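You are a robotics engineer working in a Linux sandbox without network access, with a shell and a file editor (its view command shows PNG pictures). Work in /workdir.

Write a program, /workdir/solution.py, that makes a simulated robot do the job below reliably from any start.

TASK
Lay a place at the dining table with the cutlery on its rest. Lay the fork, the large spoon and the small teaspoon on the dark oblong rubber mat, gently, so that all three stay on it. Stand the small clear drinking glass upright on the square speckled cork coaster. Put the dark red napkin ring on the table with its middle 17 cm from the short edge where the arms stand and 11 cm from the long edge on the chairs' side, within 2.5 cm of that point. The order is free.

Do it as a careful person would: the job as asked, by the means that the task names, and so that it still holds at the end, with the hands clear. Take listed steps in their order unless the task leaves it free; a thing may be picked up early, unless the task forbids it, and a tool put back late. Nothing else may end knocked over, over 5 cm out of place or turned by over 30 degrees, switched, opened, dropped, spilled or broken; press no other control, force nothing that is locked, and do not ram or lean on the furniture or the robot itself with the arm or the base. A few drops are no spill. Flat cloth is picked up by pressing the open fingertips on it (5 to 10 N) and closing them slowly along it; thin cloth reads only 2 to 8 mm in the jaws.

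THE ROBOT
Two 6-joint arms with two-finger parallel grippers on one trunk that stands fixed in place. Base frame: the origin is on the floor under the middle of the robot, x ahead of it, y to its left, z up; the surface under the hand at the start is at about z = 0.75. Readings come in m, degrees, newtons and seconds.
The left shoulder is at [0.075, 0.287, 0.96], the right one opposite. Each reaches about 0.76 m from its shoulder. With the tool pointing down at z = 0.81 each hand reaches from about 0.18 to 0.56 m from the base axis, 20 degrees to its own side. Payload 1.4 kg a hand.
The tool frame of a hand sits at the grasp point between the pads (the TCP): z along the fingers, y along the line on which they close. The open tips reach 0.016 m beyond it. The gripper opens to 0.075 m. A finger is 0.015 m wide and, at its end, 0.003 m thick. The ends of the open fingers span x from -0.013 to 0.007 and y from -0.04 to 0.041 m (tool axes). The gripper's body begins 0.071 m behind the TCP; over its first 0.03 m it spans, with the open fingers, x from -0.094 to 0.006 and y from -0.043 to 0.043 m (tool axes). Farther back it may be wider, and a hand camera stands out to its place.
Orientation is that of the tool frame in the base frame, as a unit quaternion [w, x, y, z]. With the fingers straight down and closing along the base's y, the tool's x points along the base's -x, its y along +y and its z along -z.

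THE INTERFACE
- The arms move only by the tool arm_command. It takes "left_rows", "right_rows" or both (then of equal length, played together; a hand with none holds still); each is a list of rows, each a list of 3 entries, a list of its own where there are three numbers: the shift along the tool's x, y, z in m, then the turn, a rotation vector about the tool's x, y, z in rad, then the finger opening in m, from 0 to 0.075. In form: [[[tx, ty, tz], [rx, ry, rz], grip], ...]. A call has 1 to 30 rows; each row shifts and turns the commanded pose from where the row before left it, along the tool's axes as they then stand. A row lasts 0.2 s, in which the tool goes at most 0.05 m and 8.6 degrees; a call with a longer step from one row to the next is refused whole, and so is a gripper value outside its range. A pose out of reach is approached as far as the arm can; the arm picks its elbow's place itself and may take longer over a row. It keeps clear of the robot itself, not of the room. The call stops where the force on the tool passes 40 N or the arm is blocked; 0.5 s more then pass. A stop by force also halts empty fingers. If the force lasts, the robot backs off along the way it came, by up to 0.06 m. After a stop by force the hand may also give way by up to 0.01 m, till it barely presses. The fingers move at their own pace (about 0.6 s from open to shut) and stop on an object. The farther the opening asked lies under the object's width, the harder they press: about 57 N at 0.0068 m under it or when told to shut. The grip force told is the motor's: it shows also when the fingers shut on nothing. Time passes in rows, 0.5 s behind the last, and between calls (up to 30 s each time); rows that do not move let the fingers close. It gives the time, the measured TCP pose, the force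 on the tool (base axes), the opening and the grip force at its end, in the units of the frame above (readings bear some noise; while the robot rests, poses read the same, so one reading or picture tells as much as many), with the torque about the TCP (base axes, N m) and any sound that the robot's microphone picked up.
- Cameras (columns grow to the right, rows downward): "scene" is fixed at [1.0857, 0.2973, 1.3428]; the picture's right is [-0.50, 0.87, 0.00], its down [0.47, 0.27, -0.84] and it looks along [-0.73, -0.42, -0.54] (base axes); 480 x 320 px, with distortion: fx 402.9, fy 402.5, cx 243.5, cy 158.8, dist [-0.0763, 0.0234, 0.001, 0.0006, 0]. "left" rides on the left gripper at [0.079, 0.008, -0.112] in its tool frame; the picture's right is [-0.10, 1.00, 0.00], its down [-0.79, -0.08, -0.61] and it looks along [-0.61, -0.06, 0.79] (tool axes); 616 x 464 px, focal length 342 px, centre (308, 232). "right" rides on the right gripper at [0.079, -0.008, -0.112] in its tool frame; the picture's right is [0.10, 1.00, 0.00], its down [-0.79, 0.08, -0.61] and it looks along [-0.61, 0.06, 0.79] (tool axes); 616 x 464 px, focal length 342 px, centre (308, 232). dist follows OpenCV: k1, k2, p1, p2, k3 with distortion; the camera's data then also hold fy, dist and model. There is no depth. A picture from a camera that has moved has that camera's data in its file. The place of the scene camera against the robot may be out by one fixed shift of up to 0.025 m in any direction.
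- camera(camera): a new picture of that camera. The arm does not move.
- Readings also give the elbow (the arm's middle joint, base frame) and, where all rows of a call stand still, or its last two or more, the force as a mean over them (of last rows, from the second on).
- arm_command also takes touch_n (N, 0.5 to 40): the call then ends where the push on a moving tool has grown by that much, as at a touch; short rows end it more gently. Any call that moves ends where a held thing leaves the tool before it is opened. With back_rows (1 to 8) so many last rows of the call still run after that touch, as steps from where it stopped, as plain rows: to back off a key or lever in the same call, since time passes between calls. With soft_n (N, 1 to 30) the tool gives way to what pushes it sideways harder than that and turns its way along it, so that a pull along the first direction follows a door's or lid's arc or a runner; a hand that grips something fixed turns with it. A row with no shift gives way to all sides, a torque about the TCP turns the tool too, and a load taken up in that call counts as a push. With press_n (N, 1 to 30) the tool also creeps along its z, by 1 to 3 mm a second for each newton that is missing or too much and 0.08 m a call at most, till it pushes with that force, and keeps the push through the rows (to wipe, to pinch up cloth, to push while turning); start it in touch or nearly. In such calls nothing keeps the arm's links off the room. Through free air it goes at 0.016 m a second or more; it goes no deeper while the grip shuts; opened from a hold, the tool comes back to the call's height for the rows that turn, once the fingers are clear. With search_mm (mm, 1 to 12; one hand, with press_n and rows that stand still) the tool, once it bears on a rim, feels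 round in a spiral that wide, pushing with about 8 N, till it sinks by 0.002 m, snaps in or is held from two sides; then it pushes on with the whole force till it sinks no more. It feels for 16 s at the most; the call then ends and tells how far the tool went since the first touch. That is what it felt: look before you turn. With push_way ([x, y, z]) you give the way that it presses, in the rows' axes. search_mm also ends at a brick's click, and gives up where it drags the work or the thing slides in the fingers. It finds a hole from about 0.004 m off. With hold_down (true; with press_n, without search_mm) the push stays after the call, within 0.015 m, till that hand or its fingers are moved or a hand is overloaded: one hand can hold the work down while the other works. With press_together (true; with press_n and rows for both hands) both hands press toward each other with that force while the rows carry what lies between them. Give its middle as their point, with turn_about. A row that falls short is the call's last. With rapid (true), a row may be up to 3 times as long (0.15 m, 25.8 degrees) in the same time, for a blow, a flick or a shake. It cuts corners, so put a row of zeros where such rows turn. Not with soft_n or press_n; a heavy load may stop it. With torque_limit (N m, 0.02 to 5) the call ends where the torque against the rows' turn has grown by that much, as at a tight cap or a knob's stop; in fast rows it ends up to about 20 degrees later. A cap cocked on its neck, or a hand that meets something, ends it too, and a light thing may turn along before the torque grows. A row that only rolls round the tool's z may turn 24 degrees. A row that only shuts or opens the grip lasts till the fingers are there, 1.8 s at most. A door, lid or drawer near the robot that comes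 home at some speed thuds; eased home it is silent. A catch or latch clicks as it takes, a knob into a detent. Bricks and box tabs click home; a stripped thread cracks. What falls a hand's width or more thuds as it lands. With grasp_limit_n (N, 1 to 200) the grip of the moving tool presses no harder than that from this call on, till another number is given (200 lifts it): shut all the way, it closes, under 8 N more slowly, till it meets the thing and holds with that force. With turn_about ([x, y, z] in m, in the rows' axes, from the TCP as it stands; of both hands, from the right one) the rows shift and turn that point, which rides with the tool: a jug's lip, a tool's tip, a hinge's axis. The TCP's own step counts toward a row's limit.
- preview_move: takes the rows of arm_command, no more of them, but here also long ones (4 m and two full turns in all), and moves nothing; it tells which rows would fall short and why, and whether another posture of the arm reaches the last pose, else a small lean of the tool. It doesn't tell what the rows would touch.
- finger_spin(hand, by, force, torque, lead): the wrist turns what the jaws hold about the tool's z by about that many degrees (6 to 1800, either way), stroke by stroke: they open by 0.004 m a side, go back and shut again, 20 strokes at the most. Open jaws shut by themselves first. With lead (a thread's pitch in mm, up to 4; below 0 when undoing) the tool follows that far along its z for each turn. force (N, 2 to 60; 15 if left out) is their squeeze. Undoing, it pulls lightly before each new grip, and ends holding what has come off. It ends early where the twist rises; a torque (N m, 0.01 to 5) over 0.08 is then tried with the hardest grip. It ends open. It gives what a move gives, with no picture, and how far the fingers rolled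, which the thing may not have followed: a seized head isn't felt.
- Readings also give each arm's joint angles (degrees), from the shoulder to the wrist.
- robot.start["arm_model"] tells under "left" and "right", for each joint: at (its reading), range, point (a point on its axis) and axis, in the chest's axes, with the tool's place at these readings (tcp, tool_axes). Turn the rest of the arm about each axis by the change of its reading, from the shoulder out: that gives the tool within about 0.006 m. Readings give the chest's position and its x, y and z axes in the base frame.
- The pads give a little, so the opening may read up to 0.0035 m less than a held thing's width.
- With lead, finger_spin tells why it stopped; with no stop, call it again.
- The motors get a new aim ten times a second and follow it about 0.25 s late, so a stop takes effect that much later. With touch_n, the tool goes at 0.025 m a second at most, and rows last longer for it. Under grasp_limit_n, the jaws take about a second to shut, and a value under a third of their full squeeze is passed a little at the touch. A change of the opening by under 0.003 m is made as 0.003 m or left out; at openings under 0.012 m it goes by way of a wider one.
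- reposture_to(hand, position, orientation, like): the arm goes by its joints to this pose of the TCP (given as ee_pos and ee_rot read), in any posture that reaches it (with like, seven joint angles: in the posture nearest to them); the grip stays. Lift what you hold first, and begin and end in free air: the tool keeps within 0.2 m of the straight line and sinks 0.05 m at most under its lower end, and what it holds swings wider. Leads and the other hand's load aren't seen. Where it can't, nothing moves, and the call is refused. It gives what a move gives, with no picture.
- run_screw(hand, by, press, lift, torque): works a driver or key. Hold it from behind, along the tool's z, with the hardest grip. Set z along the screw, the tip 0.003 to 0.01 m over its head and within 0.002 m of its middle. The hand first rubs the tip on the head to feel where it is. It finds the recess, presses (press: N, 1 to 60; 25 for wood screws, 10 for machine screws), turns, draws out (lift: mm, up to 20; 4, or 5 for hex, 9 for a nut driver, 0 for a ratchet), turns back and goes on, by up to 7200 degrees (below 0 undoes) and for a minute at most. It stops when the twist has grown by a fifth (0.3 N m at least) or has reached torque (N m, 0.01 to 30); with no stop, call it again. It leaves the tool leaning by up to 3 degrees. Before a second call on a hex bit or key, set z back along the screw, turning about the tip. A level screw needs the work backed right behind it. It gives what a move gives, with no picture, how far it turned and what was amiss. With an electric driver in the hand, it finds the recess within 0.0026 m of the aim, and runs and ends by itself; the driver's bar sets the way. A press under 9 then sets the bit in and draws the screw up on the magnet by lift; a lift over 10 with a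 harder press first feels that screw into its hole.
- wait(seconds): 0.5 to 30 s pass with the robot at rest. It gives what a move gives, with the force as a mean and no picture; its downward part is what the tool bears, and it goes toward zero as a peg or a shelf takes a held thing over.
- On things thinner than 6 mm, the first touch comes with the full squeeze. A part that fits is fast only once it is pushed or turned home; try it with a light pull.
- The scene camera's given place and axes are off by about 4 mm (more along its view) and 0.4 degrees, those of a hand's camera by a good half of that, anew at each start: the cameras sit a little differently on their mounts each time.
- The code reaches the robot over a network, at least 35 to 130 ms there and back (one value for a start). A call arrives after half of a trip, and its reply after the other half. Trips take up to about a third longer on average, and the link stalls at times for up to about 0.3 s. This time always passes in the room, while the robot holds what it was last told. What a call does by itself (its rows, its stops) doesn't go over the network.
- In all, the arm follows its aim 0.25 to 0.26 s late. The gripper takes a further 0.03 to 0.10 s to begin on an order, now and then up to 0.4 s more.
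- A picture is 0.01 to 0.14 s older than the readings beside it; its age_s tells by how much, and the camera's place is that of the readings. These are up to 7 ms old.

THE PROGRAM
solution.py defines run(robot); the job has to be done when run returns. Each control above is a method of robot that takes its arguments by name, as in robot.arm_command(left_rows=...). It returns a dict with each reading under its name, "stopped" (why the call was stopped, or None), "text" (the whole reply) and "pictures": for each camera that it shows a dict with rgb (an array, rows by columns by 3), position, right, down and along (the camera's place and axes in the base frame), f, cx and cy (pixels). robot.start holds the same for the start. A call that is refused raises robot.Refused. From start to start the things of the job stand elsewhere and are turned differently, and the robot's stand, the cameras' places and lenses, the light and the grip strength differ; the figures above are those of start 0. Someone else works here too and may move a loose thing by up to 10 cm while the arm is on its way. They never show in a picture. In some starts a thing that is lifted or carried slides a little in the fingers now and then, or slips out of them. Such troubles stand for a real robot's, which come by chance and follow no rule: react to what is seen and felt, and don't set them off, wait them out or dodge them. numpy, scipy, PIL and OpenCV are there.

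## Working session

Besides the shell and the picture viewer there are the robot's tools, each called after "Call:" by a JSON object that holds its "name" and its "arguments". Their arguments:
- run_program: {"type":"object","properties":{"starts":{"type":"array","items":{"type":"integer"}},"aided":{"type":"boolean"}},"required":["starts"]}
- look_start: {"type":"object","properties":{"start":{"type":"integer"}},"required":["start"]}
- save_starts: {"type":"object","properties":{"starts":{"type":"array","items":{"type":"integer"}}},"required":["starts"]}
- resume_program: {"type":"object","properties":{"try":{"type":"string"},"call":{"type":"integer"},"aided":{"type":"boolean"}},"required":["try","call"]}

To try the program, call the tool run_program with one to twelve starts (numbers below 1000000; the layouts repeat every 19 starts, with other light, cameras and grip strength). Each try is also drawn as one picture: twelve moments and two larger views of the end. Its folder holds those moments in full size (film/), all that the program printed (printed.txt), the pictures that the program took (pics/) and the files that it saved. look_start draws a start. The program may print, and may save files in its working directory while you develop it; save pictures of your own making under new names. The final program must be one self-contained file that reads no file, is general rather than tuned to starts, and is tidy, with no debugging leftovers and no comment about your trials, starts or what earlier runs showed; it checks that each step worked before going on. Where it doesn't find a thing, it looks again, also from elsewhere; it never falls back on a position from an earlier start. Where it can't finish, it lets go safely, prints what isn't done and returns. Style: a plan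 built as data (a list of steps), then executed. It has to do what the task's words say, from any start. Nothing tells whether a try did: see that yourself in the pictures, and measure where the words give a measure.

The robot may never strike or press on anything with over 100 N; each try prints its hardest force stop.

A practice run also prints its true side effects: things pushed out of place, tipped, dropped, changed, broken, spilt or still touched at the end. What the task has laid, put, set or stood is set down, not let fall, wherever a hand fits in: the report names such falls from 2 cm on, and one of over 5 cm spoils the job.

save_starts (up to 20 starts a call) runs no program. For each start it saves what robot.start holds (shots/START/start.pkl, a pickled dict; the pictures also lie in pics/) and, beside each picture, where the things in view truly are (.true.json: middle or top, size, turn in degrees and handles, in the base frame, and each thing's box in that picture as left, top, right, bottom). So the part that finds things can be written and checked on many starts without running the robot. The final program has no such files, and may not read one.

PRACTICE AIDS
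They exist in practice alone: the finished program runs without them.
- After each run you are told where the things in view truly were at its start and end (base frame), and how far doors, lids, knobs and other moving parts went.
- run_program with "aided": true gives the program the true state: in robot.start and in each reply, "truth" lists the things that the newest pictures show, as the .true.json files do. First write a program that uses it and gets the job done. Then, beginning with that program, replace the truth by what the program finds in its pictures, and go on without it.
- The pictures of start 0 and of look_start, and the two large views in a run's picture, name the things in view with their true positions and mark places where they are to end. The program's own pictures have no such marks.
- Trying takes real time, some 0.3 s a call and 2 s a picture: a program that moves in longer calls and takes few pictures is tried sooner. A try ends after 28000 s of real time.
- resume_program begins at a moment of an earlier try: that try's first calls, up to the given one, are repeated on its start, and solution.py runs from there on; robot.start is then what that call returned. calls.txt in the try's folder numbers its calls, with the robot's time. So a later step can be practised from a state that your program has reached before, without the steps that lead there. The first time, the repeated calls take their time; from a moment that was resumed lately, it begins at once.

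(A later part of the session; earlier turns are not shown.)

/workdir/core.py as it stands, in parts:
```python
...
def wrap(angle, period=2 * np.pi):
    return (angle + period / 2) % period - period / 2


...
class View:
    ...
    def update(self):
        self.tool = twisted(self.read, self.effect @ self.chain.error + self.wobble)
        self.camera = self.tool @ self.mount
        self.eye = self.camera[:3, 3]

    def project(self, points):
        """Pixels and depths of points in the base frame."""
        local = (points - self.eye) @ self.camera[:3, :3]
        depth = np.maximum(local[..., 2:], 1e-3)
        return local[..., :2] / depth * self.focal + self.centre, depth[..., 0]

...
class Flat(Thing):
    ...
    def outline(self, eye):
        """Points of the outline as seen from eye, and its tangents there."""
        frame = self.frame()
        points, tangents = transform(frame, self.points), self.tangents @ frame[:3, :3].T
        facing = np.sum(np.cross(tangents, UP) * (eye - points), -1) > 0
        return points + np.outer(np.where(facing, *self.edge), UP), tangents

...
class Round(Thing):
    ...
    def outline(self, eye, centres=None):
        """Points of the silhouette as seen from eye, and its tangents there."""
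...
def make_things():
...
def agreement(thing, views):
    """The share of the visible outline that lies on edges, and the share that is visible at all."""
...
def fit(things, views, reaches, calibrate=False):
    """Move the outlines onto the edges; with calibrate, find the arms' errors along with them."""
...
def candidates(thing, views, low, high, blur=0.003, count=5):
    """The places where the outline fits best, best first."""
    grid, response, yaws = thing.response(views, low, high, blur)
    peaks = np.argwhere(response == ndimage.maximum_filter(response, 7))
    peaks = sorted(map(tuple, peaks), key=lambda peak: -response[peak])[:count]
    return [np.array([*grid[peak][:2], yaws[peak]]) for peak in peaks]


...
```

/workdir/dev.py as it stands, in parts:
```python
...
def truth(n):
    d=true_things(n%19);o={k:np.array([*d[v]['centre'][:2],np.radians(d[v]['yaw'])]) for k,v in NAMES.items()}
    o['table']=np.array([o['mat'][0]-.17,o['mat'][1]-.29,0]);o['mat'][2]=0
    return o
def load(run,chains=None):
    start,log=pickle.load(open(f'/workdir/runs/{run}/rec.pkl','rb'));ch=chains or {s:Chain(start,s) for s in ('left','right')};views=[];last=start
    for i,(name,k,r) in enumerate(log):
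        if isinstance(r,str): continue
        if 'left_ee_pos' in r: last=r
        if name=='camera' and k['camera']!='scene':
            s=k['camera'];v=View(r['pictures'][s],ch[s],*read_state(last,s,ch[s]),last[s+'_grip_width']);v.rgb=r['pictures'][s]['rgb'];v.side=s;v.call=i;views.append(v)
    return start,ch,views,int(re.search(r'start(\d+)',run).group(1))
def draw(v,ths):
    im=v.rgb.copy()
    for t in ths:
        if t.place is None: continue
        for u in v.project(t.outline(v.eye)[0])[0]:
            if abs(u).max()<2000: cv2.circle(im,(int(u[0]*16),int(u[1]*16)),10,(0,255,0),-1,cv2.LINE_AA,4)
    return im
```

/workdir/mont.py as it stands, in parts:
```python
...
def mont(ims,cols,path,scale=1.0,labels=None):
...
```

```bash
cd /workdir && cat src/c_view.py src/e_arm.py
```

```text
# ---------------------------------------------------------------- pictures

class View:
    """A picture from a hand's camera, as four channels: redness, brightness, blueness, yellowness."""

    WOBBLE_SPREAD = np.r_[[0.0007] * 3, np.radians([0.25] * 3)]

    def __init__(self, picture, chain, read, joints, opening):
        self.chain, self.read, self.effect = chain, read, chain.error_effect(joints)
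        self.wobble = np.zeros(6)       # what the arm's steady error leaves unexplained in this picture
        axes = np.array([picture["right"], picture["down"], picture["along"]]).T
        self.mount = np.linalg.inv(read) @ pose(picture["position"], turn(rotvec(axes)))
        self.focal, self.centre = picture["f"], np.array([picture["cx"], picture["cy"]]) - 0.5
        self.update()
        red, green, blue = cv2.split(np.log(cv2.GaussianBlur(picture["rgb"].astype(np.float32), (0, 0), 0.8) + 8))
        self.channels = np.dstack([red - green, green, blue, green - blue])
        self.channels[self.hand_mask(opening)] = np.nan

    def update(self):
        self.tool = twisted(self.read, self.effect @ self.chain.error + self.wobble)
        self.camera = self.tool @ self.mount
        self.eye = self.camera[:3, 3]

    def project(self, points):
        """Pixels and depths of points in the base frame."""
        local = (points - self.eye) @ self.camera[:3, :3]
        depth = np.maximum(local[..., 2:], 1e-3)
        return local[..., :2] / depth * self.focal + self.centre, depth[..., 0]

    def hand_mask(self, opening):
        mask = np.zeros(self.channels.shape[:2], np.uint8)
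        parts = [box_points(PALM)] + [finger[i:i + 2].reshape(-1, 3) for finger in finger_sections(opening)
                                      for i in range(len(finger) - 1)]
        for part in parts:
            pixels, _ = self.project(transform(self.tool, part))
            cv2.fillConvexPoly(mask, cv2.convexHull(np.int32(pixels)), 1)
        return cv2.dilate(mask, cv2.getStructuringElement(cv2.MORPH_ELLIPSE, (15, 15))) > 0

    def cue(self, weights):
        return self.channels @ np.float32(weights)


def sample(image, pixels):
    """The image at these pixels (at least two leading axes); NaN outside it."""
    grid = np.clip(pixels, -10, 1e4).astype(np.float32).reshape(-1, pixels.shape[-2], 2)
    values = cv2.remap(image, grid, None, cv2.INTER_LINEAR, borderValue=(np.nan,) * 4)
    return values.reshape(pixels.shape[:-1] + image.shape[2:])


def ground_grid(low, high, step, z=0.0):
    xs, ys = np.meshgrid(np.arange(low[0], high[0], step), np.arange(low[1], high[1], step), indexing="ij")
    return np.dstack([xs, ys, np.full_like(xs, z)])


# ---------------------------------------------------------------- the things and their outlines

def rounded_rectangle(length, width, radius):
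    angles = np.linspace(0, np.pi / 2, 6) + np.arange(4)[:, None] * np.pi / 2
    centres = np.array([[1, 1], [-1, 1], [-1, -1], [1, -1]]) * [length / 2 - radius, width / 2 - radius]
    return (centres[:, None] + radius * heading(angles)[..., :2]).reshape(-1, 2)


def spoon_outline(length, handle, bowl_length, bowl_width):
    neck = np.pi - np.arcsin(handle / bowl_width)
    bowl = heading(np.linspace(-neck, neck, 20))[:, :2] * [bowl_length / 2, bowl_width / 2]
    return np.vstack([[[-length / 2, handle / 2], [-length / 2, -handle / 2]], bowl + [(length - bowl_length) / 2, 0]])


def fork_outline(length, handle, head_length, head_width):
    neck = length / 2 - head_length
    side = np.array([[-length / 2, -handle / 2], [neck, -handle / 2], [neck, -head_width / 2],
                     [length / 2, -head_width / 2]])
    return np.vstack([side, side[::-1] * [1, -1]])


@dataclass(eq=False)
class Thing:
    """Something on the table. Its cue (weights on a view's channels) rises by about 1 at its outline, outward."""

    name: str
    height: float
    cue: tuple
    place: np.ndarray = None        # x, y and yaw; None while it is not known
    floor: float = TABLE_Z


@dataclass(eq=False)
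class Flat(Thing):
    """A flat thing with a counterclockwise outline."""

    corners: np.ndarray = None
    edge: tuple = (0.0, 0.0)        # heights of the outline where it faces the camera, and where not
    yaws: np.ndarray = field(default_factory=lambda: np.arange(-180, 180, 3))
    closed: bool = True

    def __post_init__(self):
        corners = np.vstack([self.corners, self.corners[:1]]) if self.closed else self.corners
        sides = np.diff(corners, axis=0)
        ends = np.r_[0, np.cumsum(np.linalg.norm(sides, axis=1))]
        along = (np.arange(120) + 0.5) / 120 * ends[-1]
        side = np.searchsorted(ends, along) - 1
        self.tangents = np.c_[unit(sides)[side], np.zeros(120)]
        self.points = np.c_[corners[side], np.zeros(120)] + self.tangents * (along - ends[side])[:, None]
        self.weights = np.ones(120)

    def frame(self):
        return pose([*self.place[:2], self.floor], turn(self.place[2] * UP))

    def outline(self, eye):
        """Points of the outline as seen from eye, and its tangents there."""
        frame = self.frame()
        points, tangents = transform(frame, self.points), self.tangents @ frame[:3, :3].T
        facing = np.sum(np.cross(tangents, UP) * (eye - points), -1) > 0
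        return points + np.outer(np.where(facing, *self.edge), UP), tangents

    def footprint(self):
        return transform(self.frame(), np.c_[self.corners, np.zeros(len(self.corners))])

    def response(self, views, low, high, blur):
        """How well the outline fits on a grid of places: the grid, the fit and the best yaw."""
        step = max(0.002, blur * 0.7)
        reach = int(np.abs(np.linalg.norm(self.points, axis=1)).max() / step) + 2
        grid = ground_grid(low, high, step, self.floor + self.edge[1])
        slopes, total = np.zeros(grid.shape[:2] + (2,)), np.full(grid.shape[:2], 1e-6)
        for view in views:
            pixels, depth = view.project(grid)
            top = ndimage.gaussian_filter(sample(view.cue(self.cue), pixels), blur / step * 0.6, truncate=2.5)
            slope = np.dstack(np.gradient(top)) * 2.5 * blur / step
            weight = np.isfinite(slope).all(-1) / np.maximum(depth, 0.25) ** 2
            slope = np.nan_to_num(slope / np.sqrt(0.25 + np.sum(slope ** 2, -1, keepdims=True)))
            slopes, total = slopes + slope * weight[..., None], total + weight
        slopes = np.float32(slopes / total[..., None])
        best, best_yaw = np.full(total.shape, -1.0), np.zeros(total.shape)
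        for yaw in np.radians(self.yaws):
            spin = turn(yaw * UP)
            cells = np.round((self.points @ spin.T)[:, :2] / step).astype(int)
            first = np.minimum(cells.min(0), 0)
            normals = np.cross(self.tangents @ spin.T, UP) * self.weights[:, None] / self.weights.sum()
            kernel = np.zeros((*(np.maximum(cells.max(0), 0) - first + 1), 2), np.float32)
            np.add.at(kernel, tuple((cells - first).T), normals[:, :2])
            fit = sum(cv2.filter2D(slopes[..., i], -1, kernel[..., i], anchor=(-int(first[1]), -int(first[0])),
                                   borderType=cv2.BORDER_CONSTANT) for i in range(2))
            best_yaw[fit > best] = yaw
            best = np.maximum(best, fit)
        return grid, best, best_yaw


@dataclass(eq=False)
class Cutlery(Flat):
    handle: float = 0.0             # width of the handle
    balance: float = 0.0            # where it is gripped, from its middle toward its head

    def __post_init__(self):
        super().__post_init__()
        plain = (np.abs(self.tangents[:, 0]) > 0.999) & (np.abs(self.points[:, 1]) < self.handle * 0.51)
        self.weights = np.where(plain, 1.0, 2.0)


@dataclass(eq=False)
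class Round(Thing):
    """An upright thing with a round, perhaps tapering wall."""

    radii: tuple = (0.0, 0.0)       # at its foot and at its top
    weights = np.ones(48)

    def outline(self, eye, centres=None):
        """Points of the silhouette as seen from eye, and its tangents there."""
        centres = np.array([*self.place[:2], self.floor]) if centres is None else centres
        offset, taper = eye - centres, (self.radii[1] - self.radii[0]) / self.height
        bearing = np.arctan2(offset[..., 1:2], offset[..., :1])
        distance = np.linalg.norm(offset[..., :2], axis=-1, keepdims=True)
        half = np.arccos(np.clip((self.radii[0] + taper * offset[..., 2:]) / (distance + 1e-9), 0, 1))
        share, ones = (np.arange(12) + 0.5) / 12, np.ones(12)
        angles = bearing + np.concatenate([half * (2 * share - 1), half * ones,
                                           half + (2 * np.pi - 2 * half) * share, -half * ones], -1)
        heights = np.r_[0 * ones, share, ones, share[::-1]][:, None] * self.height
        outward, rising = heading(angles), np.repeat([0, 1, 0, -1], 12)[:, None]
        points = centres[..., None, :] + outward * (self.radii[0] + taper * heights) + heights * UP
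        return points, np.where(rising == 0, np.cross(UP, outward), rising * (UP + taper * outward))

    def footprint(self):
        return np.r_[self.place[:2], self.floor] + max(self.radii) * heading(np.arange(16) * np.pi / 8)

    def response(self, views, low, high, blur):
        grid = ground_grid(low, high, 0.005, self.floor)
        total, count = np.zeros(grid.shape[:2]), np.zeros(grid.shape[:2])
        for view in views:
            pixels, normals, scale = project_outline(view, *self.outline(view.eye, grid))
            cue, across = cv2.blur(view.cue(self.cue), (3, 3)), normals * scale[..., None] * 0.004
            rise = sample(cue, pixels + across) - sample(cue, pixels - across)
            total += np.nansum(np.clip(rise, -0.7, 0.7), -1) / 0.7
            count += np.isfinite(rise).sum(-1)
        return grid, total / np.maximum(count, len(self.weights)), np.zeros(total.shape)


def project_outline(view, points, tangents):
    """An outline's pixels, its outward normals in the picture, and the pixels per metre there."""
    pixels, depth = view.project(points)
    along = unit(view.project(points + 1e-3 * tangents)[0] - pixels)
    return pixels, along[..., ::-1] * [-1, 1], view.focal / depth


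def make_things():
    metal = (3.0, 0, -0.9, 0)
    things = [
        Flat("table", 0.0, (-5.0, 0, 0, 0), corners=np.array([[0, 0.5], [0, 0], [0.4, 0]]), edge=(-0.025, 0),
             yaws=np.arange(-16, 17, 2), closed=False),
        Flat("mat", 0.012, (3.0, 0.6, 0, 0), corners=rounded_rectangle(0.2475, 0.108, 0.02), edge=(0.0034, 0.0096),
             yaws=np.arange(-90, 90, 3)),
        Flat("coaster", 0.006, (0, -2.5, 0, 0), corners=rounded_rectangle(0.09, 0.09, 0.012), edge=(0.003, 0.0045),
             yaws=np.arange(-45, 45, 5)),
        Cutlery("spoon", 0.007, metal, corners=spoon_outline(0.185, 0.012, 0.052, 0.036), edge=(0.002, 0.0035),
                handle=0.012, balance=0.018),
        Cutlery("fork", 0.004, metal, corners=fork_outline(0.185, 0.012, 0.052, 0.024), edge=(0.001, 0.0026),
                handle=0.012, balance=0.0),
        Cutlery("teaspoon", 0.005, metal, corners=spoon_outline(0.135, 0.010, 0.038, 0.026), edge=(0.002, 0.003),
                handle=0.010, balance=0.010),
        Round("ring", 0.03, (-2.0, 0, 0, 0), radii=(0.0228, 0.0228)),
        Round("glass", 0.085, (8.0, 0, 0, 0), radii=(0.024, 0.0295)),
    ]
    return {thing.name: thing for thing in things}


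# ---------------------------------------------------------------- fitting outlines to pictures

def find_edges(thing, view, reach):
    """For each point of the outline the strongest edge within reach (m) of it."""
    points, tangents = thing.outline(view.eye)
    pixels, normals, scale = project_outline(view, points, tangents)
    span = np.clip(reach * scale, 2.5, 60)[:, None]
    offsets = np.linspace(-1, 1, 41) * span
    half_step = normals[:, None] * np.maximum(1.5, span / 10)[..., None]
    cue, spots = view.cue(thing.cue), pixels[:, None] + normals[:, None] * offsets[..., None]
    rise = sample(cue, spots + half_step) - sample(cue, spots - half_step)
    seen = np.isfinite(rise[:, 20])
    best = np.argmax(np.nan_to_num(rise) * np.exp(-0.4 * (offsets / span) ** 2), 1)
    index = np.arange(len(points))
    strength = np.where(seen, np.nan_to_num(rise[index, best]), 0)
    return dict(points=points, normals=normals, scale=scale, miss=offsets[index, best], seen=seen,
                strength=np.clip(strength / 0.35 - 0.3, 0, 1))


def agreement(thing, views):
    """The share of the visible outline that lies on edges, and the share that is visible at all."""
    hits = count = 0.0
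    seen = np.zeros(len(thing.weights), bool)
    for view in views:
        edges = find_edges(thing, view, 0.004)
        near = np.abs(edges["miss"]) < np.maximum(1.8, 0.0022 * edges["scale"])
        hits += np.sum(thing.weights * edges["strength"] * near)
        count += np.sum(thing.weights * edges["seen"])
        seen |= edges["seen"]
    return hits / max(count, 1), np.average(seen, weights=thing.weights)


def fit(things, views, reaches, calibrate=False):
    """Move the outlines onto the edges; with calibrate, find the arms' errors along with them."""
    chains = list({view.chain: None for view in views}) if calibrate else []
    blocks = [(thing, np.array([0.02, 0.02, 0.2]), None) for thing in things]
    blocks += [(chain, Chain.ERROR_SPREAD, "error") for chain in chains]
    blocks += [(view, View.WOBBLE_SPREAD, "wobble") for view in views if calibrate]
    ends = np.cumsum([len(spread) for _, spread, _ in blocks])
    columns = {owner: slice(end - len(spread), end) for (owner, spread, _), end in zip(blocks, ends)}
    prior = np.concatenate([spread for _, spread, _ in blocks]) ** -2.0
    for reach in reaches:
        rows, misses, weights, softness = [], [], [], []
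        for view in views:
            for thing in things:
                edges = find_edges(thing, view, reach)
                used = edges["strength"] > 0
                points, normals, scale = edges["points"][used], edges["normals"][used], edges["scale"][used]
                slant = np.sum(normals * (view.project(points)[0] - view.centre), 1) / view.focal
                pull = scale[:, None] * np.c_[normals, -slant] @ view.camera[:3, :3].T
                row = np.zeros((len(points), ends[-1]))
                row[:, columns[thing]] = np.c_[pull[:, :2], np.cross(points - [*thing.place[:2], 0], pull)[:, 2]]
                if isinstance(thing, Round):
                    row[:, columns[thing].stop - 1] = 0
                if calibrate:
                    row[:, columns[view]] = -np.c_[pull, np.cross(points - view.tool[:3, 3], pull)]
                    row[:, columns[view.chain]] = row[:, columns[view]] @ view.effect
                rows.append(row)
                misses.append(edges["miss"][used])
                weights.append(edges["strength"][used] / 2.5 ** 2)
                softness.append(np.maximum(0.8, 0.3 * reach * scale))
        rows, misses, weights, softness = map(np.concatenate, (rows, misses, weights, softness))
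        values = np.concatenate([getattr(owner, name) if name else np.zeros(3) for owner, _, name in blocks])
        step = np.zeros(ends[-1])
        for _ in range(4):
            weighted = rows.T * weights / (1 + ((misses - rows @ step) / softness) ** 2)
            step = np.linalg.solve(weighted @ rows + np.diag(prior), weighted @ misses - prior * values)
        for owner, _, name in blocks:
            setattr(owner, name or "place", getattr(owner, name or "place") + step[columns[owner]])
        for view in views:
            view.update()


def candidates(thing, views, low, high, blur=0.003, count=5):
    """The places where the outline fits best, best first."""
    grid, response, yaws = thing.response(views, low, high, blur)
    peaks = np.argwhere(response == ndimage.maximum_filter(response, 7))
    peaks = sorted(map(tuple, peaks), key=lambda peak: -response[peak])[:count]
    return [np.array([*grid[peak][:2], yaws[peak]]) for peak in peaks]


# ---------------------------------------------------------------- an arm

class Arm:
    """Moves one hand along true poses and takes pictures with its camera."""

    def __init__(self, robot, side):
        self.robot, self.side, self.chain = robot, side, Chain(robot.start, side)
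        self.note(robot.start)
        self.aim, self.grip = self.read, FULL_OPENING
        self.load = None

    def note(self, reply):
        self.read, self.joints = read_state(reply, self.side, self.chain)
        self.opening = reply[self.side + "_grip_width"]

    @property
    def tool(self):
        return self.chain.true_pose(self.read, self.joints)

    def rows(self, reads):
        steps = np.linalg.inv(np.concatenate([self.aim[None], reads[:-1]])) @ reads
        return [[step[:3, 3].tolist(), rotvec(step[:3, :3]).tolist(), self.grip] for step in steps]

    def play(self, reads, **options):
        """Send the hand through these poses (as read). Returns why it stopped early, or None."""
        for first in range(0, len(reads), 30):
            part = reads[first:first + 30]
            reply = self.robot.arm_command(**{self.side + "_rows": self.rows(part)}, **options)
            self.note(reply)
            stopped = reply["stopped"] or next((key for key in reply if "out of reach" in key), None)
            self.aim = self.read if stopped else part[-1]
            if stopped:
                return stopped
        return None

    def set_grip(self, opening, **options):
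        self.grip = float(opening)
        return self.play(np.array([self.aim] * 2), **options)

    def look(self):
        self.note(self.robot.wait(seconds=0.5))
        picture = self.robot.camera(camera=self.side)["pictures"][self.side]
        return View(picture, self.chain, self.read, self.joints, self.opening)
```

```bash
cd /workdir && cat build.py rec.py x_survey.py dev.py t9.py truth.py mont.py
```

```text
import glob,sys
extra=sys.argv[1:]
open('/workdir/core.py' if not extra else '/workdir/solution.py','w').write(''.join(open(f).read() for f in sorted(glob.glob('/workdir/src/*.py'))+[e for e in extra if e!='final']))


import pickle
class Recorder:
    def __init__(s,robot): s.r=robot; s.start=robot.start; s.Refused=robot.Refused; s.log=[]
    def __getattr__(s,name):
        def call(**k):
            try: r=getattr(s.r,name)(**k)
            except s.Refused as e: s.log.append((name,k,str(e))); raise
            s.log.append((name,k,r)); return r
        return call
    def save(s): pickle.dump((s.start,s.log),open('rec.pkl','wb'))
SURVEY = {"left": [(0.24,0.16,1.00,0,0),(0.30,0.29,0.99,-45,0),(0.46,0.27,0.96,-35,10),(0.43,0.10,0.94,-25,30),(0.39,0.03,0.94,10,0),(0.33,0.12,0.89,-70,0),(0.26,0.30,0.99,-10,0)],
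          "right": [(0.24,-0.18,1.00,0,0),(0.38,-0.12,0.96,-30,0),(0.31,-0.04,0.89,-10,0),(0.37,-0.13,0.93,35,25),(0.28,-0.27,0.99,40,0)]}
def run(robot):
    robot=Recorder(robot)
    arms={s:Arm(robot,s) for s in ('left','right')}
    def go(a,x,y,z,yaw,tilt):
        T=pose([x,y,z],hand_axes(np.radians(yaw),np.radians(tilt)))
        q,sl=a.chain.inverse(T)
        if sl<0: print('unreachable',x,y,z); return
        q0,_=a.chain.inverse(a.aim); n=len(line(a.aim,T,0.022))+1
        path=a.chain.forward(q0+(q-q0)*np.linspace(0,1,n+1)[1:,None])[0]
        r=a.play(path)
        if r: print(r,x,y,z)
    arms['right'].grip=arms['left'].grip=0.004
    go(arms['right'],*SURVEY['right'][-1])
    for s in ('left','right'):
        for p in SURVEY[s]: go(arms[s],*p); arms[s].look()
    robot.save()
import pickle,time,sys,re,glob
import core as C
from core import *
from mont import *
from truth import things as true_things
np.set_printoptions(precision=1,suppress=True,linewidth=170)
NAMES={'mat':'drip mat','coaster':'coaster','spoon':'table spoon','fork':'table fork','teaspoon':'teaspoon','ring':'napkin ring','glass':'juice glass'}
def truth(n):
    d=true_things(n%19);o={k:np.array([*d[v]['centre'][:2],np.radians(d[v]['yaw'])]) for k,v in NAMES.items()}
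    o['table']=np.array([o['mat'][0]-.17,o['mat'][1]-.29,0]);o['mat'][2]=0
    return o
def load(run,chains=None):
    start,log=pickle.load(open(f'/workdir/runs/{run}/rec.pkl','rb'));ch=chains or {s:Chain(start,s) for s in ('left','right')};views=[];last=start
    for i,(name,k,r) in enumerate(log):
        if isinstance(r,str): continue
        if 'left_ee_pos' in r: last=r
        if name=='camera' and k['camera']!='scene':
            s=k['camera'];v=View(r['pictures'][s],ch[s],*read_state(last,s,ch[s]),last[s+'_grip_width']);v.rgb=r['pictures'][s]['rgb'];v.side=s;v.call=i;views.append(v)
    return start,ch,views,int(re.search(r'start(\d+)',run).group(1))
def draw(v,ths):
    im=v.rgb.copy()
    for t in ths:
        if t.place is None: continue
        for u in v.project(t.outline(v.eye)[0])[0]:
            if abs(u).max()<2000: cv2.circle(im,(int(u[0]*16),int(u[1]*16)),10,(0,255,0),-1,cv2.LINE_AA,4)
    return im
from dev import *
LOW,HIGH=(0.12,-0.45),(0.85,0.5)
for run in sorted(glob.glob('runs/005*')):
    run=run[5:];start,ch,views,n=load(run);T=make_things();tr=truth(n);t0=time.time()
    mat=T['mat'];good=[];info=[]
    for v in views:
        v.chain.error=np.zeros(12);v.update()
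        mat.place=candidates(mat,[v],LOW,HIGH,0.008,1)[0]
        fit([mat],[v],(0.03,0.02,0.012,0.006,0.004),True)
        a,s=agreement(mat,[v]);info.append('%.2f/%.2f'%(a,s));good.append((a*s,v,mat.place,v.chain.error))
    print(run,*info,round(time.time()-t0,1))
    if n==33: mont([v.rgb for v in views],4,'v/a.png',0.7)
import json,pickle,numpy as np
def things(i):
    d={}
    for c in ('scene','left','right'):
        for t in json.load(open(f'/workdir/shots/{i}/pics/000_{c}.true.json'))['things']:
            d.setdefault(t['name'],t)
    return d
def start(i): return pickle.load(open(f'/workdir/shots/{i}/start.pkl','rb'))
import cv2,numpy as np
def mont(ims,cols,path,scale=1.0,labels=None):
    ims=[cv2.resize(i,None,fx=scale,fy=scale,interpolation=cv2.INTER_AREA if scale<1 else cv2.INTER_LINEAR) if scale!=1 else i.copy() for i in ims]
    ims=[cv2.cvtColor(i,cv2.COLOR_GRAY2RGB) if i.ndim==2 else i for i in ims]
    h=max(i.shape[0] for i in ims);w=max(i.shape[1] for i in ims)
    rows=-(-len(ims)//cols); out=np.zeros((rows*h,cols*w,3),np.uint8)
    for k,i in enumerate(ims):
        i=np.ascontiguousarray(i); cv2.putText(i,str(labels[k] if labels is not None else k),(3,14),0,0.5,(255,255,0),1)
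        out[k//cols*h:k//cols*h+i.shape[0],k%cols*w:k%cols*w+i.shape[1]]=i
    cv2.imwrite(path,out[...,::-1])
```

View /workdir/v/a.png

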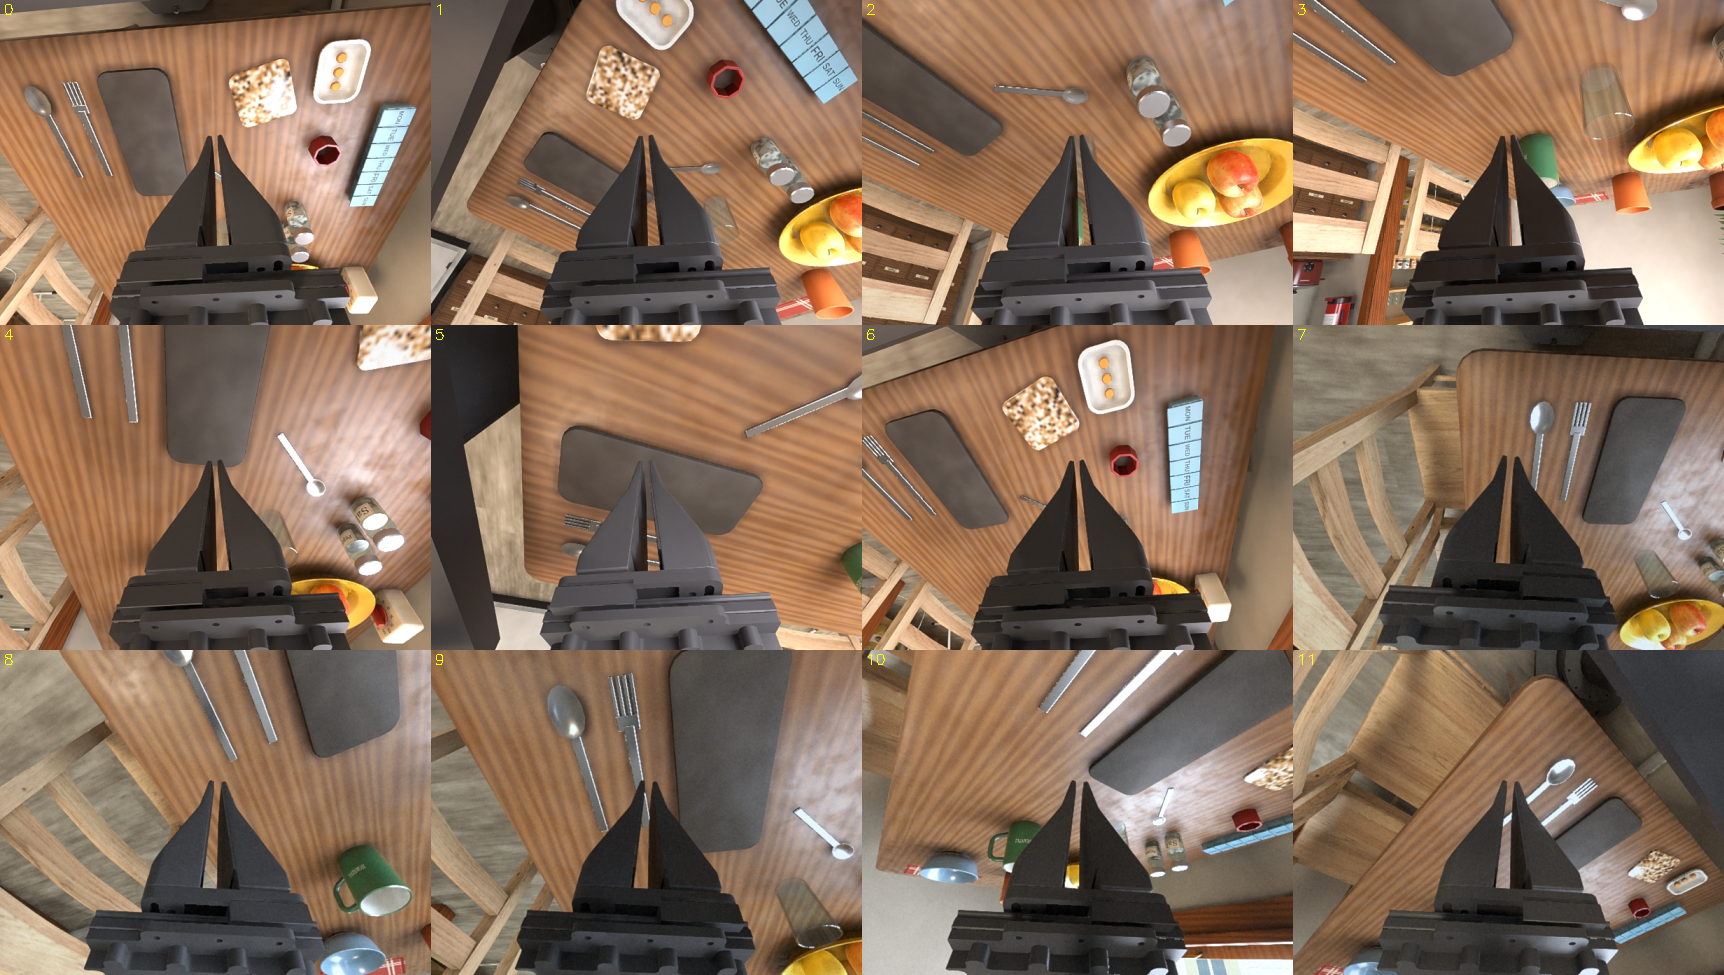

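View /workdir/start0/pics/000_scene.png

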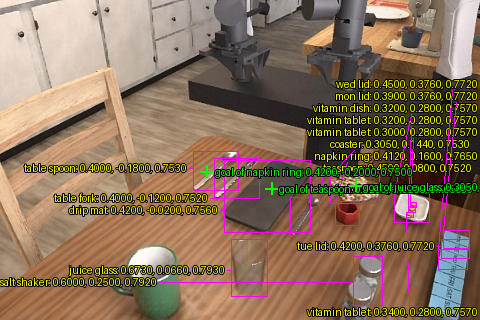

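```bash
cd /workdir && cat > t10.py <<'EOF'
from dev import *
LOW,HIGH=(0.12,-0.45),(0.85,0.5)
def boot(mat,views):
    best=None
    for v in views:
        v.chain.error=np.zeros(12);v.wobble=np.zeros(6);v.update()
        mat.place=candidates(mat,[v],LOW,HIGH,0.008,1)[0]
        fit([mat],[v],(0.03,0.02,0.012,0.006,0.004),True)
        a,s=agreement(mat,[v])
        if best is None or a*s>best[0]: best=(a*s,mat.place,v.chain.error)
        v.wobble=np.zeros(6)
        if a*s>0.7: break
    _,mat.place,views[0].chain.error=best
    for v in views: v.update()
    fit([mat],views,(0.03,0.03,0.02,0.02,0.012,0.006,0.004),True)
    return mat.place
for run in sorted(glob.glob('runs/005*')):
    run=run[5:];start,ch,views,n=load(run);T=make_things();tr=truth(n);t0=time.time()
    mat=T['mat']
    L=[v for v in views if v.side=='left'];R=[v for v in views if v.side=='right']
    pr=boot(mat,R);pl=boot(mat,L)
    mat.place=(pl+pr)/2
    fit([mat],views,(0.02,0.012,0.006,0.004),True)
    print(run,(pl-tr['mat'])*[1000,1000,57],(pr-tr['mat'])*[1000,1000,57],(mat.place-tr['mat'])*[1000,1000,57],' '.join('%.2f'%agreement(mat,[v])[0] for v in views),round(time.time()-t0,1))
    out=[]
    for name,t in T.items():
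        if name=='mat': continue
        t1=time.time();res=[]
        for c in candidates(t,views,LOW,HIGH,0.004,4):
            t.place=c;fit([t],views,(0.008,0.005,0.003));res.append((agreement(t,views)[0],t.place))
        res.sort(key=lambda r:-r[0]);t.place=res[0][1]
        oth=[r[0] for r in res if np.linalg.norm(r[1][:2]-t.place[:2])>0.015]
        out.append('%s %.2f/%.2f %.0fs'%(name,res[0][0],max(oth,default=0),time.time()-t1))
    print('   ',*out)
    fit(list(T.values()),views,(0.006,0.004,0.003,0.003),True)
    out=[]
    for name,t in T.items():
        d=t.place-tr[name];d[2]=wrap(d[2],np.pi/2 if name=='coaster' else 2*np.pi)*(name not in('ring','glass'))
        out.append('%s %s %.2f'%(name,d*[1000,1000,57],agreement(t,views)[0]))
    print('   ',*out)
    if n==33: mont([draw(v,T.values()) for v in views],4,'v/a.png',0.7)
EOF
python3 build.py && python3 t10.py
```

```text
005_start21 [ 2.3  1.3 -0. ] [-4.2 -7.3 -1. ] [-2.5 -4.7 -0.9] 1.00 0.99 1.00 0.99 0.77 0.98 1.00 0.76 0.80 0.77 0.74 0.80 0.7
    table 0.74/0.60 0s coaster 0.88/0.57 0s spoon 0.89/0.74 1s fork 0.96/0.69 1s teaspoon 0.89/0.85 1s ring 0.70/0.39 3s glass 0.58/0.48 3s
    table [-8.9 -3.3 -0.9] 0.86 mat [-1.  -7.4 -0.9] 0.88 coaster [ 1.9 -4.9 -0.8] 0.92 spoon [-1.7 -6.6 -0.4] 0.87 fork [-1.5 -6.4 -0.8] 0.96 teaspoon [ 1.6 -7.3 -0.7] 0.92 ring [ 3.9 -8.   0. ] 0.79 glass [127.9 -57.4  -0. ] 0.61
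005_start26 [-16.7   2.5  -0.1] [ 65.4 492.9  -2.8] [ 26.5 225.4   2.7] 0.05 0.02 0.09 0.01 0.06 0.09 0.07 0.01 0.01 0.01 0.00 0.14 0.9
    table 0.30/0.23 0s coaster 0.38/0.26 0s spoon 0.44/0.44 1s fork 0.43/0.29 1s teaspoon 0.46/0.30 1s ring 0.48/0.45 3s glass 0.52/0.40 3s
    table [-27.9 153.7  -0.7] 0.49 mat [ 22.9 229.9   3.3] 0.04 coaster [436.7 184.7  -6.9] 0.41 spoon [407.5 158.6  17.2] 0.49 fork [410.6  99.9  16.2] 0.52 teaspoon [ 312.2 -119.8 -172.2] 0.49 ring [ 417.  -271.8    0. ] 0.48 glass [ 243.6 -229.4   -0. ] 0.54
005_start31 [8.8 6.8 0.6] [-6.6 -3.  -0.3] [-0.  -1.3 -0.7] 0.99 0.99 1.00 0.99 0.92 0.99 1.00 0.83 0.83 0.81 0.82 0.88 0.5
    table 0.74/0.61 0s coaster 0.86/0.42 0s spoon 0.85/0.69 1s fork 0.94/0.64 1s teaspoon 0.93/0.83 1s ring 0.79/0.42 3s glass 0.55/0.47 3s
    table [-8.4  0.6 -1. ] 0.88 mat [-0.4 -5.8 -1.1] 0.92 coaster [ 3.8 -2.9 -1. ] 0.93 spoon [-2.6 -4.7 -0.6] 0.86 fork [-1.7 -4.7 -1.1] 0.95 teaspoon [ 2.9 -6.6 -1.1] 0.95 ring [ 3.6 -7.8 -0. ] 0.82 glass [269.6 307.8  -0. ] 0.66
005_start33 [-12.5  -2.4  -0.6] [-17.6   5.5   0.5] [-11.9  -0.4  -0.3] 1.00 0.99 1.00 0.99 0.86 0.99 1.00 0.87 0.84 0.85 0.83 0.94 0.4
    table 0.80/0.62 0s coaster 0.82/0.42 0s spoon 0.86/0.73 1s fork 0.94/0.68 1s teaspoon 0.82/0.80 1s ring 0.76/0.38 3s glass 0.64/0.51 3s
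    table [-17.3   1.7  -0.7] 0.90 mat [-10.9  -4.   -0.7] 0.93 coaster [-7.3 -3.2 -1.1] 0.91 spoon [-12.2  -2.5  -0.2] 0.84 fork [-11.6  -2.7  -0.8] 0.97 teaspoon [-155.9 -246.3  134.7] 0.83 ring [-6.1 -4.5  0. ] 0.83 glass [ 109.8 -170.5   -0. ] 0.68
005_start34 [ 7.5  0.8 -0.2] [ 2.3 -0.6 -0.2] [ 4.9 -1.9 -0.5] 1.00 1.00 1.00 1.00 0.99 1.00 1.00 0.87 0.87 0.89 0.88 0.87 1.3
    table 0.74/0.63 0s coaster 0.82/0.37 0s spoon 0.81/0.64 1s fork 0.93/0.65 1s teaspoon 0.89/0.83 1s ring 0.75/0.32 3s glass 0.57/0.41 3s
    table [ 0.6 -1.2 -0.5] 0.82 mat [ 6.9 -5.8 -0.5] 0.95 coaster [ 9.4 -4.  -0.4] 0.90 spoon [ 7.3 -5.4  0.6] 0.86 fork [ 6.8 -5.2 -0.7] 0.94 teaspoon [ 9.4 -5.4 -0.4] 0.93 ring [10.8 -6.4 -0. ] 0.76 glass [22.7 -8.4 -0. ] 0.63
005_start36 [-7.   2.  -0.2] [-8.9 -5.3 -0.4] [-8.9 -1.2 -0.4] 1.00 0.99 1.00 0.97 0.84 0.97 1.00 0.73 0.77 0.76 0.76 0.90 1.9
    table 0.71/0.57 0s coaster 0.89/0.39 0s spoon 0.85/0.70 2s fork 0.93/0.65 2s teaspoon 0.88/0.82 1s ring 0.80/0.40 4s glass 0.62/0.56 3s
    table [-12.7   0.   -0.4] 0.80 mat [-7.3 -3.7 -0.4] 0.89 coaster [-5.7 -1.7 -0.4] 0.94 spoon [-6.5 -2.9  0.2] 0.84 fork [-6.9 -2.9 -0.3] 0.94 teaspoon [-5.  -4.7 -0.3] 0.94 ring [-4.8 -3.  -0. ] 0.86 glass [  69.5 -172.2   -0. ] 0.61
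005_start51 [-14.6  -2.4  -0.4] [-7.6 -1.5 -0.6] [-11.8   0.4  -0. ] 1.00 0.99 1.00 0.99 0.82 0.98 1.00 0.79 0.82 0.81 0.75 0.83 0.8
    table 0.75/0.60 0s coaster 0.82/0.37 0s spoon 0.84/0.71 1s fork 0.94/0.64 1s teaspoon 0.84/0.84 1s ring 0.79/0.36 3s glass 0.68/0.60 3s
    table [-12.3   1.5   0.3] 0.87 mat [-10.   -0.5   0.2] 0.89 coaster [-9.9 -0.4  0.9] 0.94 spoon [-7.9  0.4  0.7] 0.82 fork [-8.6  0.3  0.2] 0.95 teaspoon [-104.4 -204.4  170.5] 0.83 ring [-10.    0.2  -0. ] 0.83 glass [ 1.1 -2.4  0. ] 0.67
```

```bash
cd /workdir && cat > t11.py <<'EOF'
from dev import *
import pickle
ims=[];lab=[]
for run in ['005_start21','005_start31','005_start33','005_start34','005_start36','005_start51']:
    start,ch,views,n=load(run);T=make_things();tr=truth(n)
    for k,t in T.items(): t.place=tr[k].copy()
    for reaches in ((0.03,0.03,0.02,0.02),(0.012,0.006,0.004)):
        fit([T['mat'],T['coaster']],views,reaches,True)
        T['mat'].place=tr['mat'].copy();T['coaster'].place=tr['coaster'].copy()
    for i in range(12):
        fit([t for k,t in T.items() if k not in('glass','table')],views,(0.004,),True)
        for k,t in T.items(): t.place=tr[k].copy()
    pickle.dump(({s:c.error for s,c in ch.items()},[v.wobble for v in views]),open(f'runs/{run}/cal.pkl','wb'))
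    g=T['glass'];c=0
    sc=[(agreement(g,[v])[1]/np.linalg.norm(v.eye-[*g.place[:2],.79]),i) for i,v in enumerate(views)]
    for _,i in sorted(sc)[::-1][:4]:
        v=views[i];u,d=v.project(np.array([*g.place[:2],.79]));h=0.075*v.focal/d;s=110/h
        M=np.array([[s,0,110-u[0]*s],[0,s,110-u[1]*s]])
        a=cv2.warpAffine(v.rgb,M,(220,220));rg=cv2.warpAffine(np.nan_to_num(v.channels[...,0]),M,(220,220))
        b=np.uint8(np.clip((rg-np.median(rg))*600+160,0,255));b=np.dstack([b]*3)
        for p in v.project(g.outline(v.eye)[0])[0]: cv2.circle(b,tuple(np.int32((M@np.r_[p,1])*16)),14,(255,0,0),-1,cv2.LINE_AA,4)
        ims.append(np.hstack([a,b]));lab.append(f'{n} v{i}')
mont(ims,4,'v/a.png',1.0,lab)
EOF
python3 t11.py
```

```text
(no output)
```

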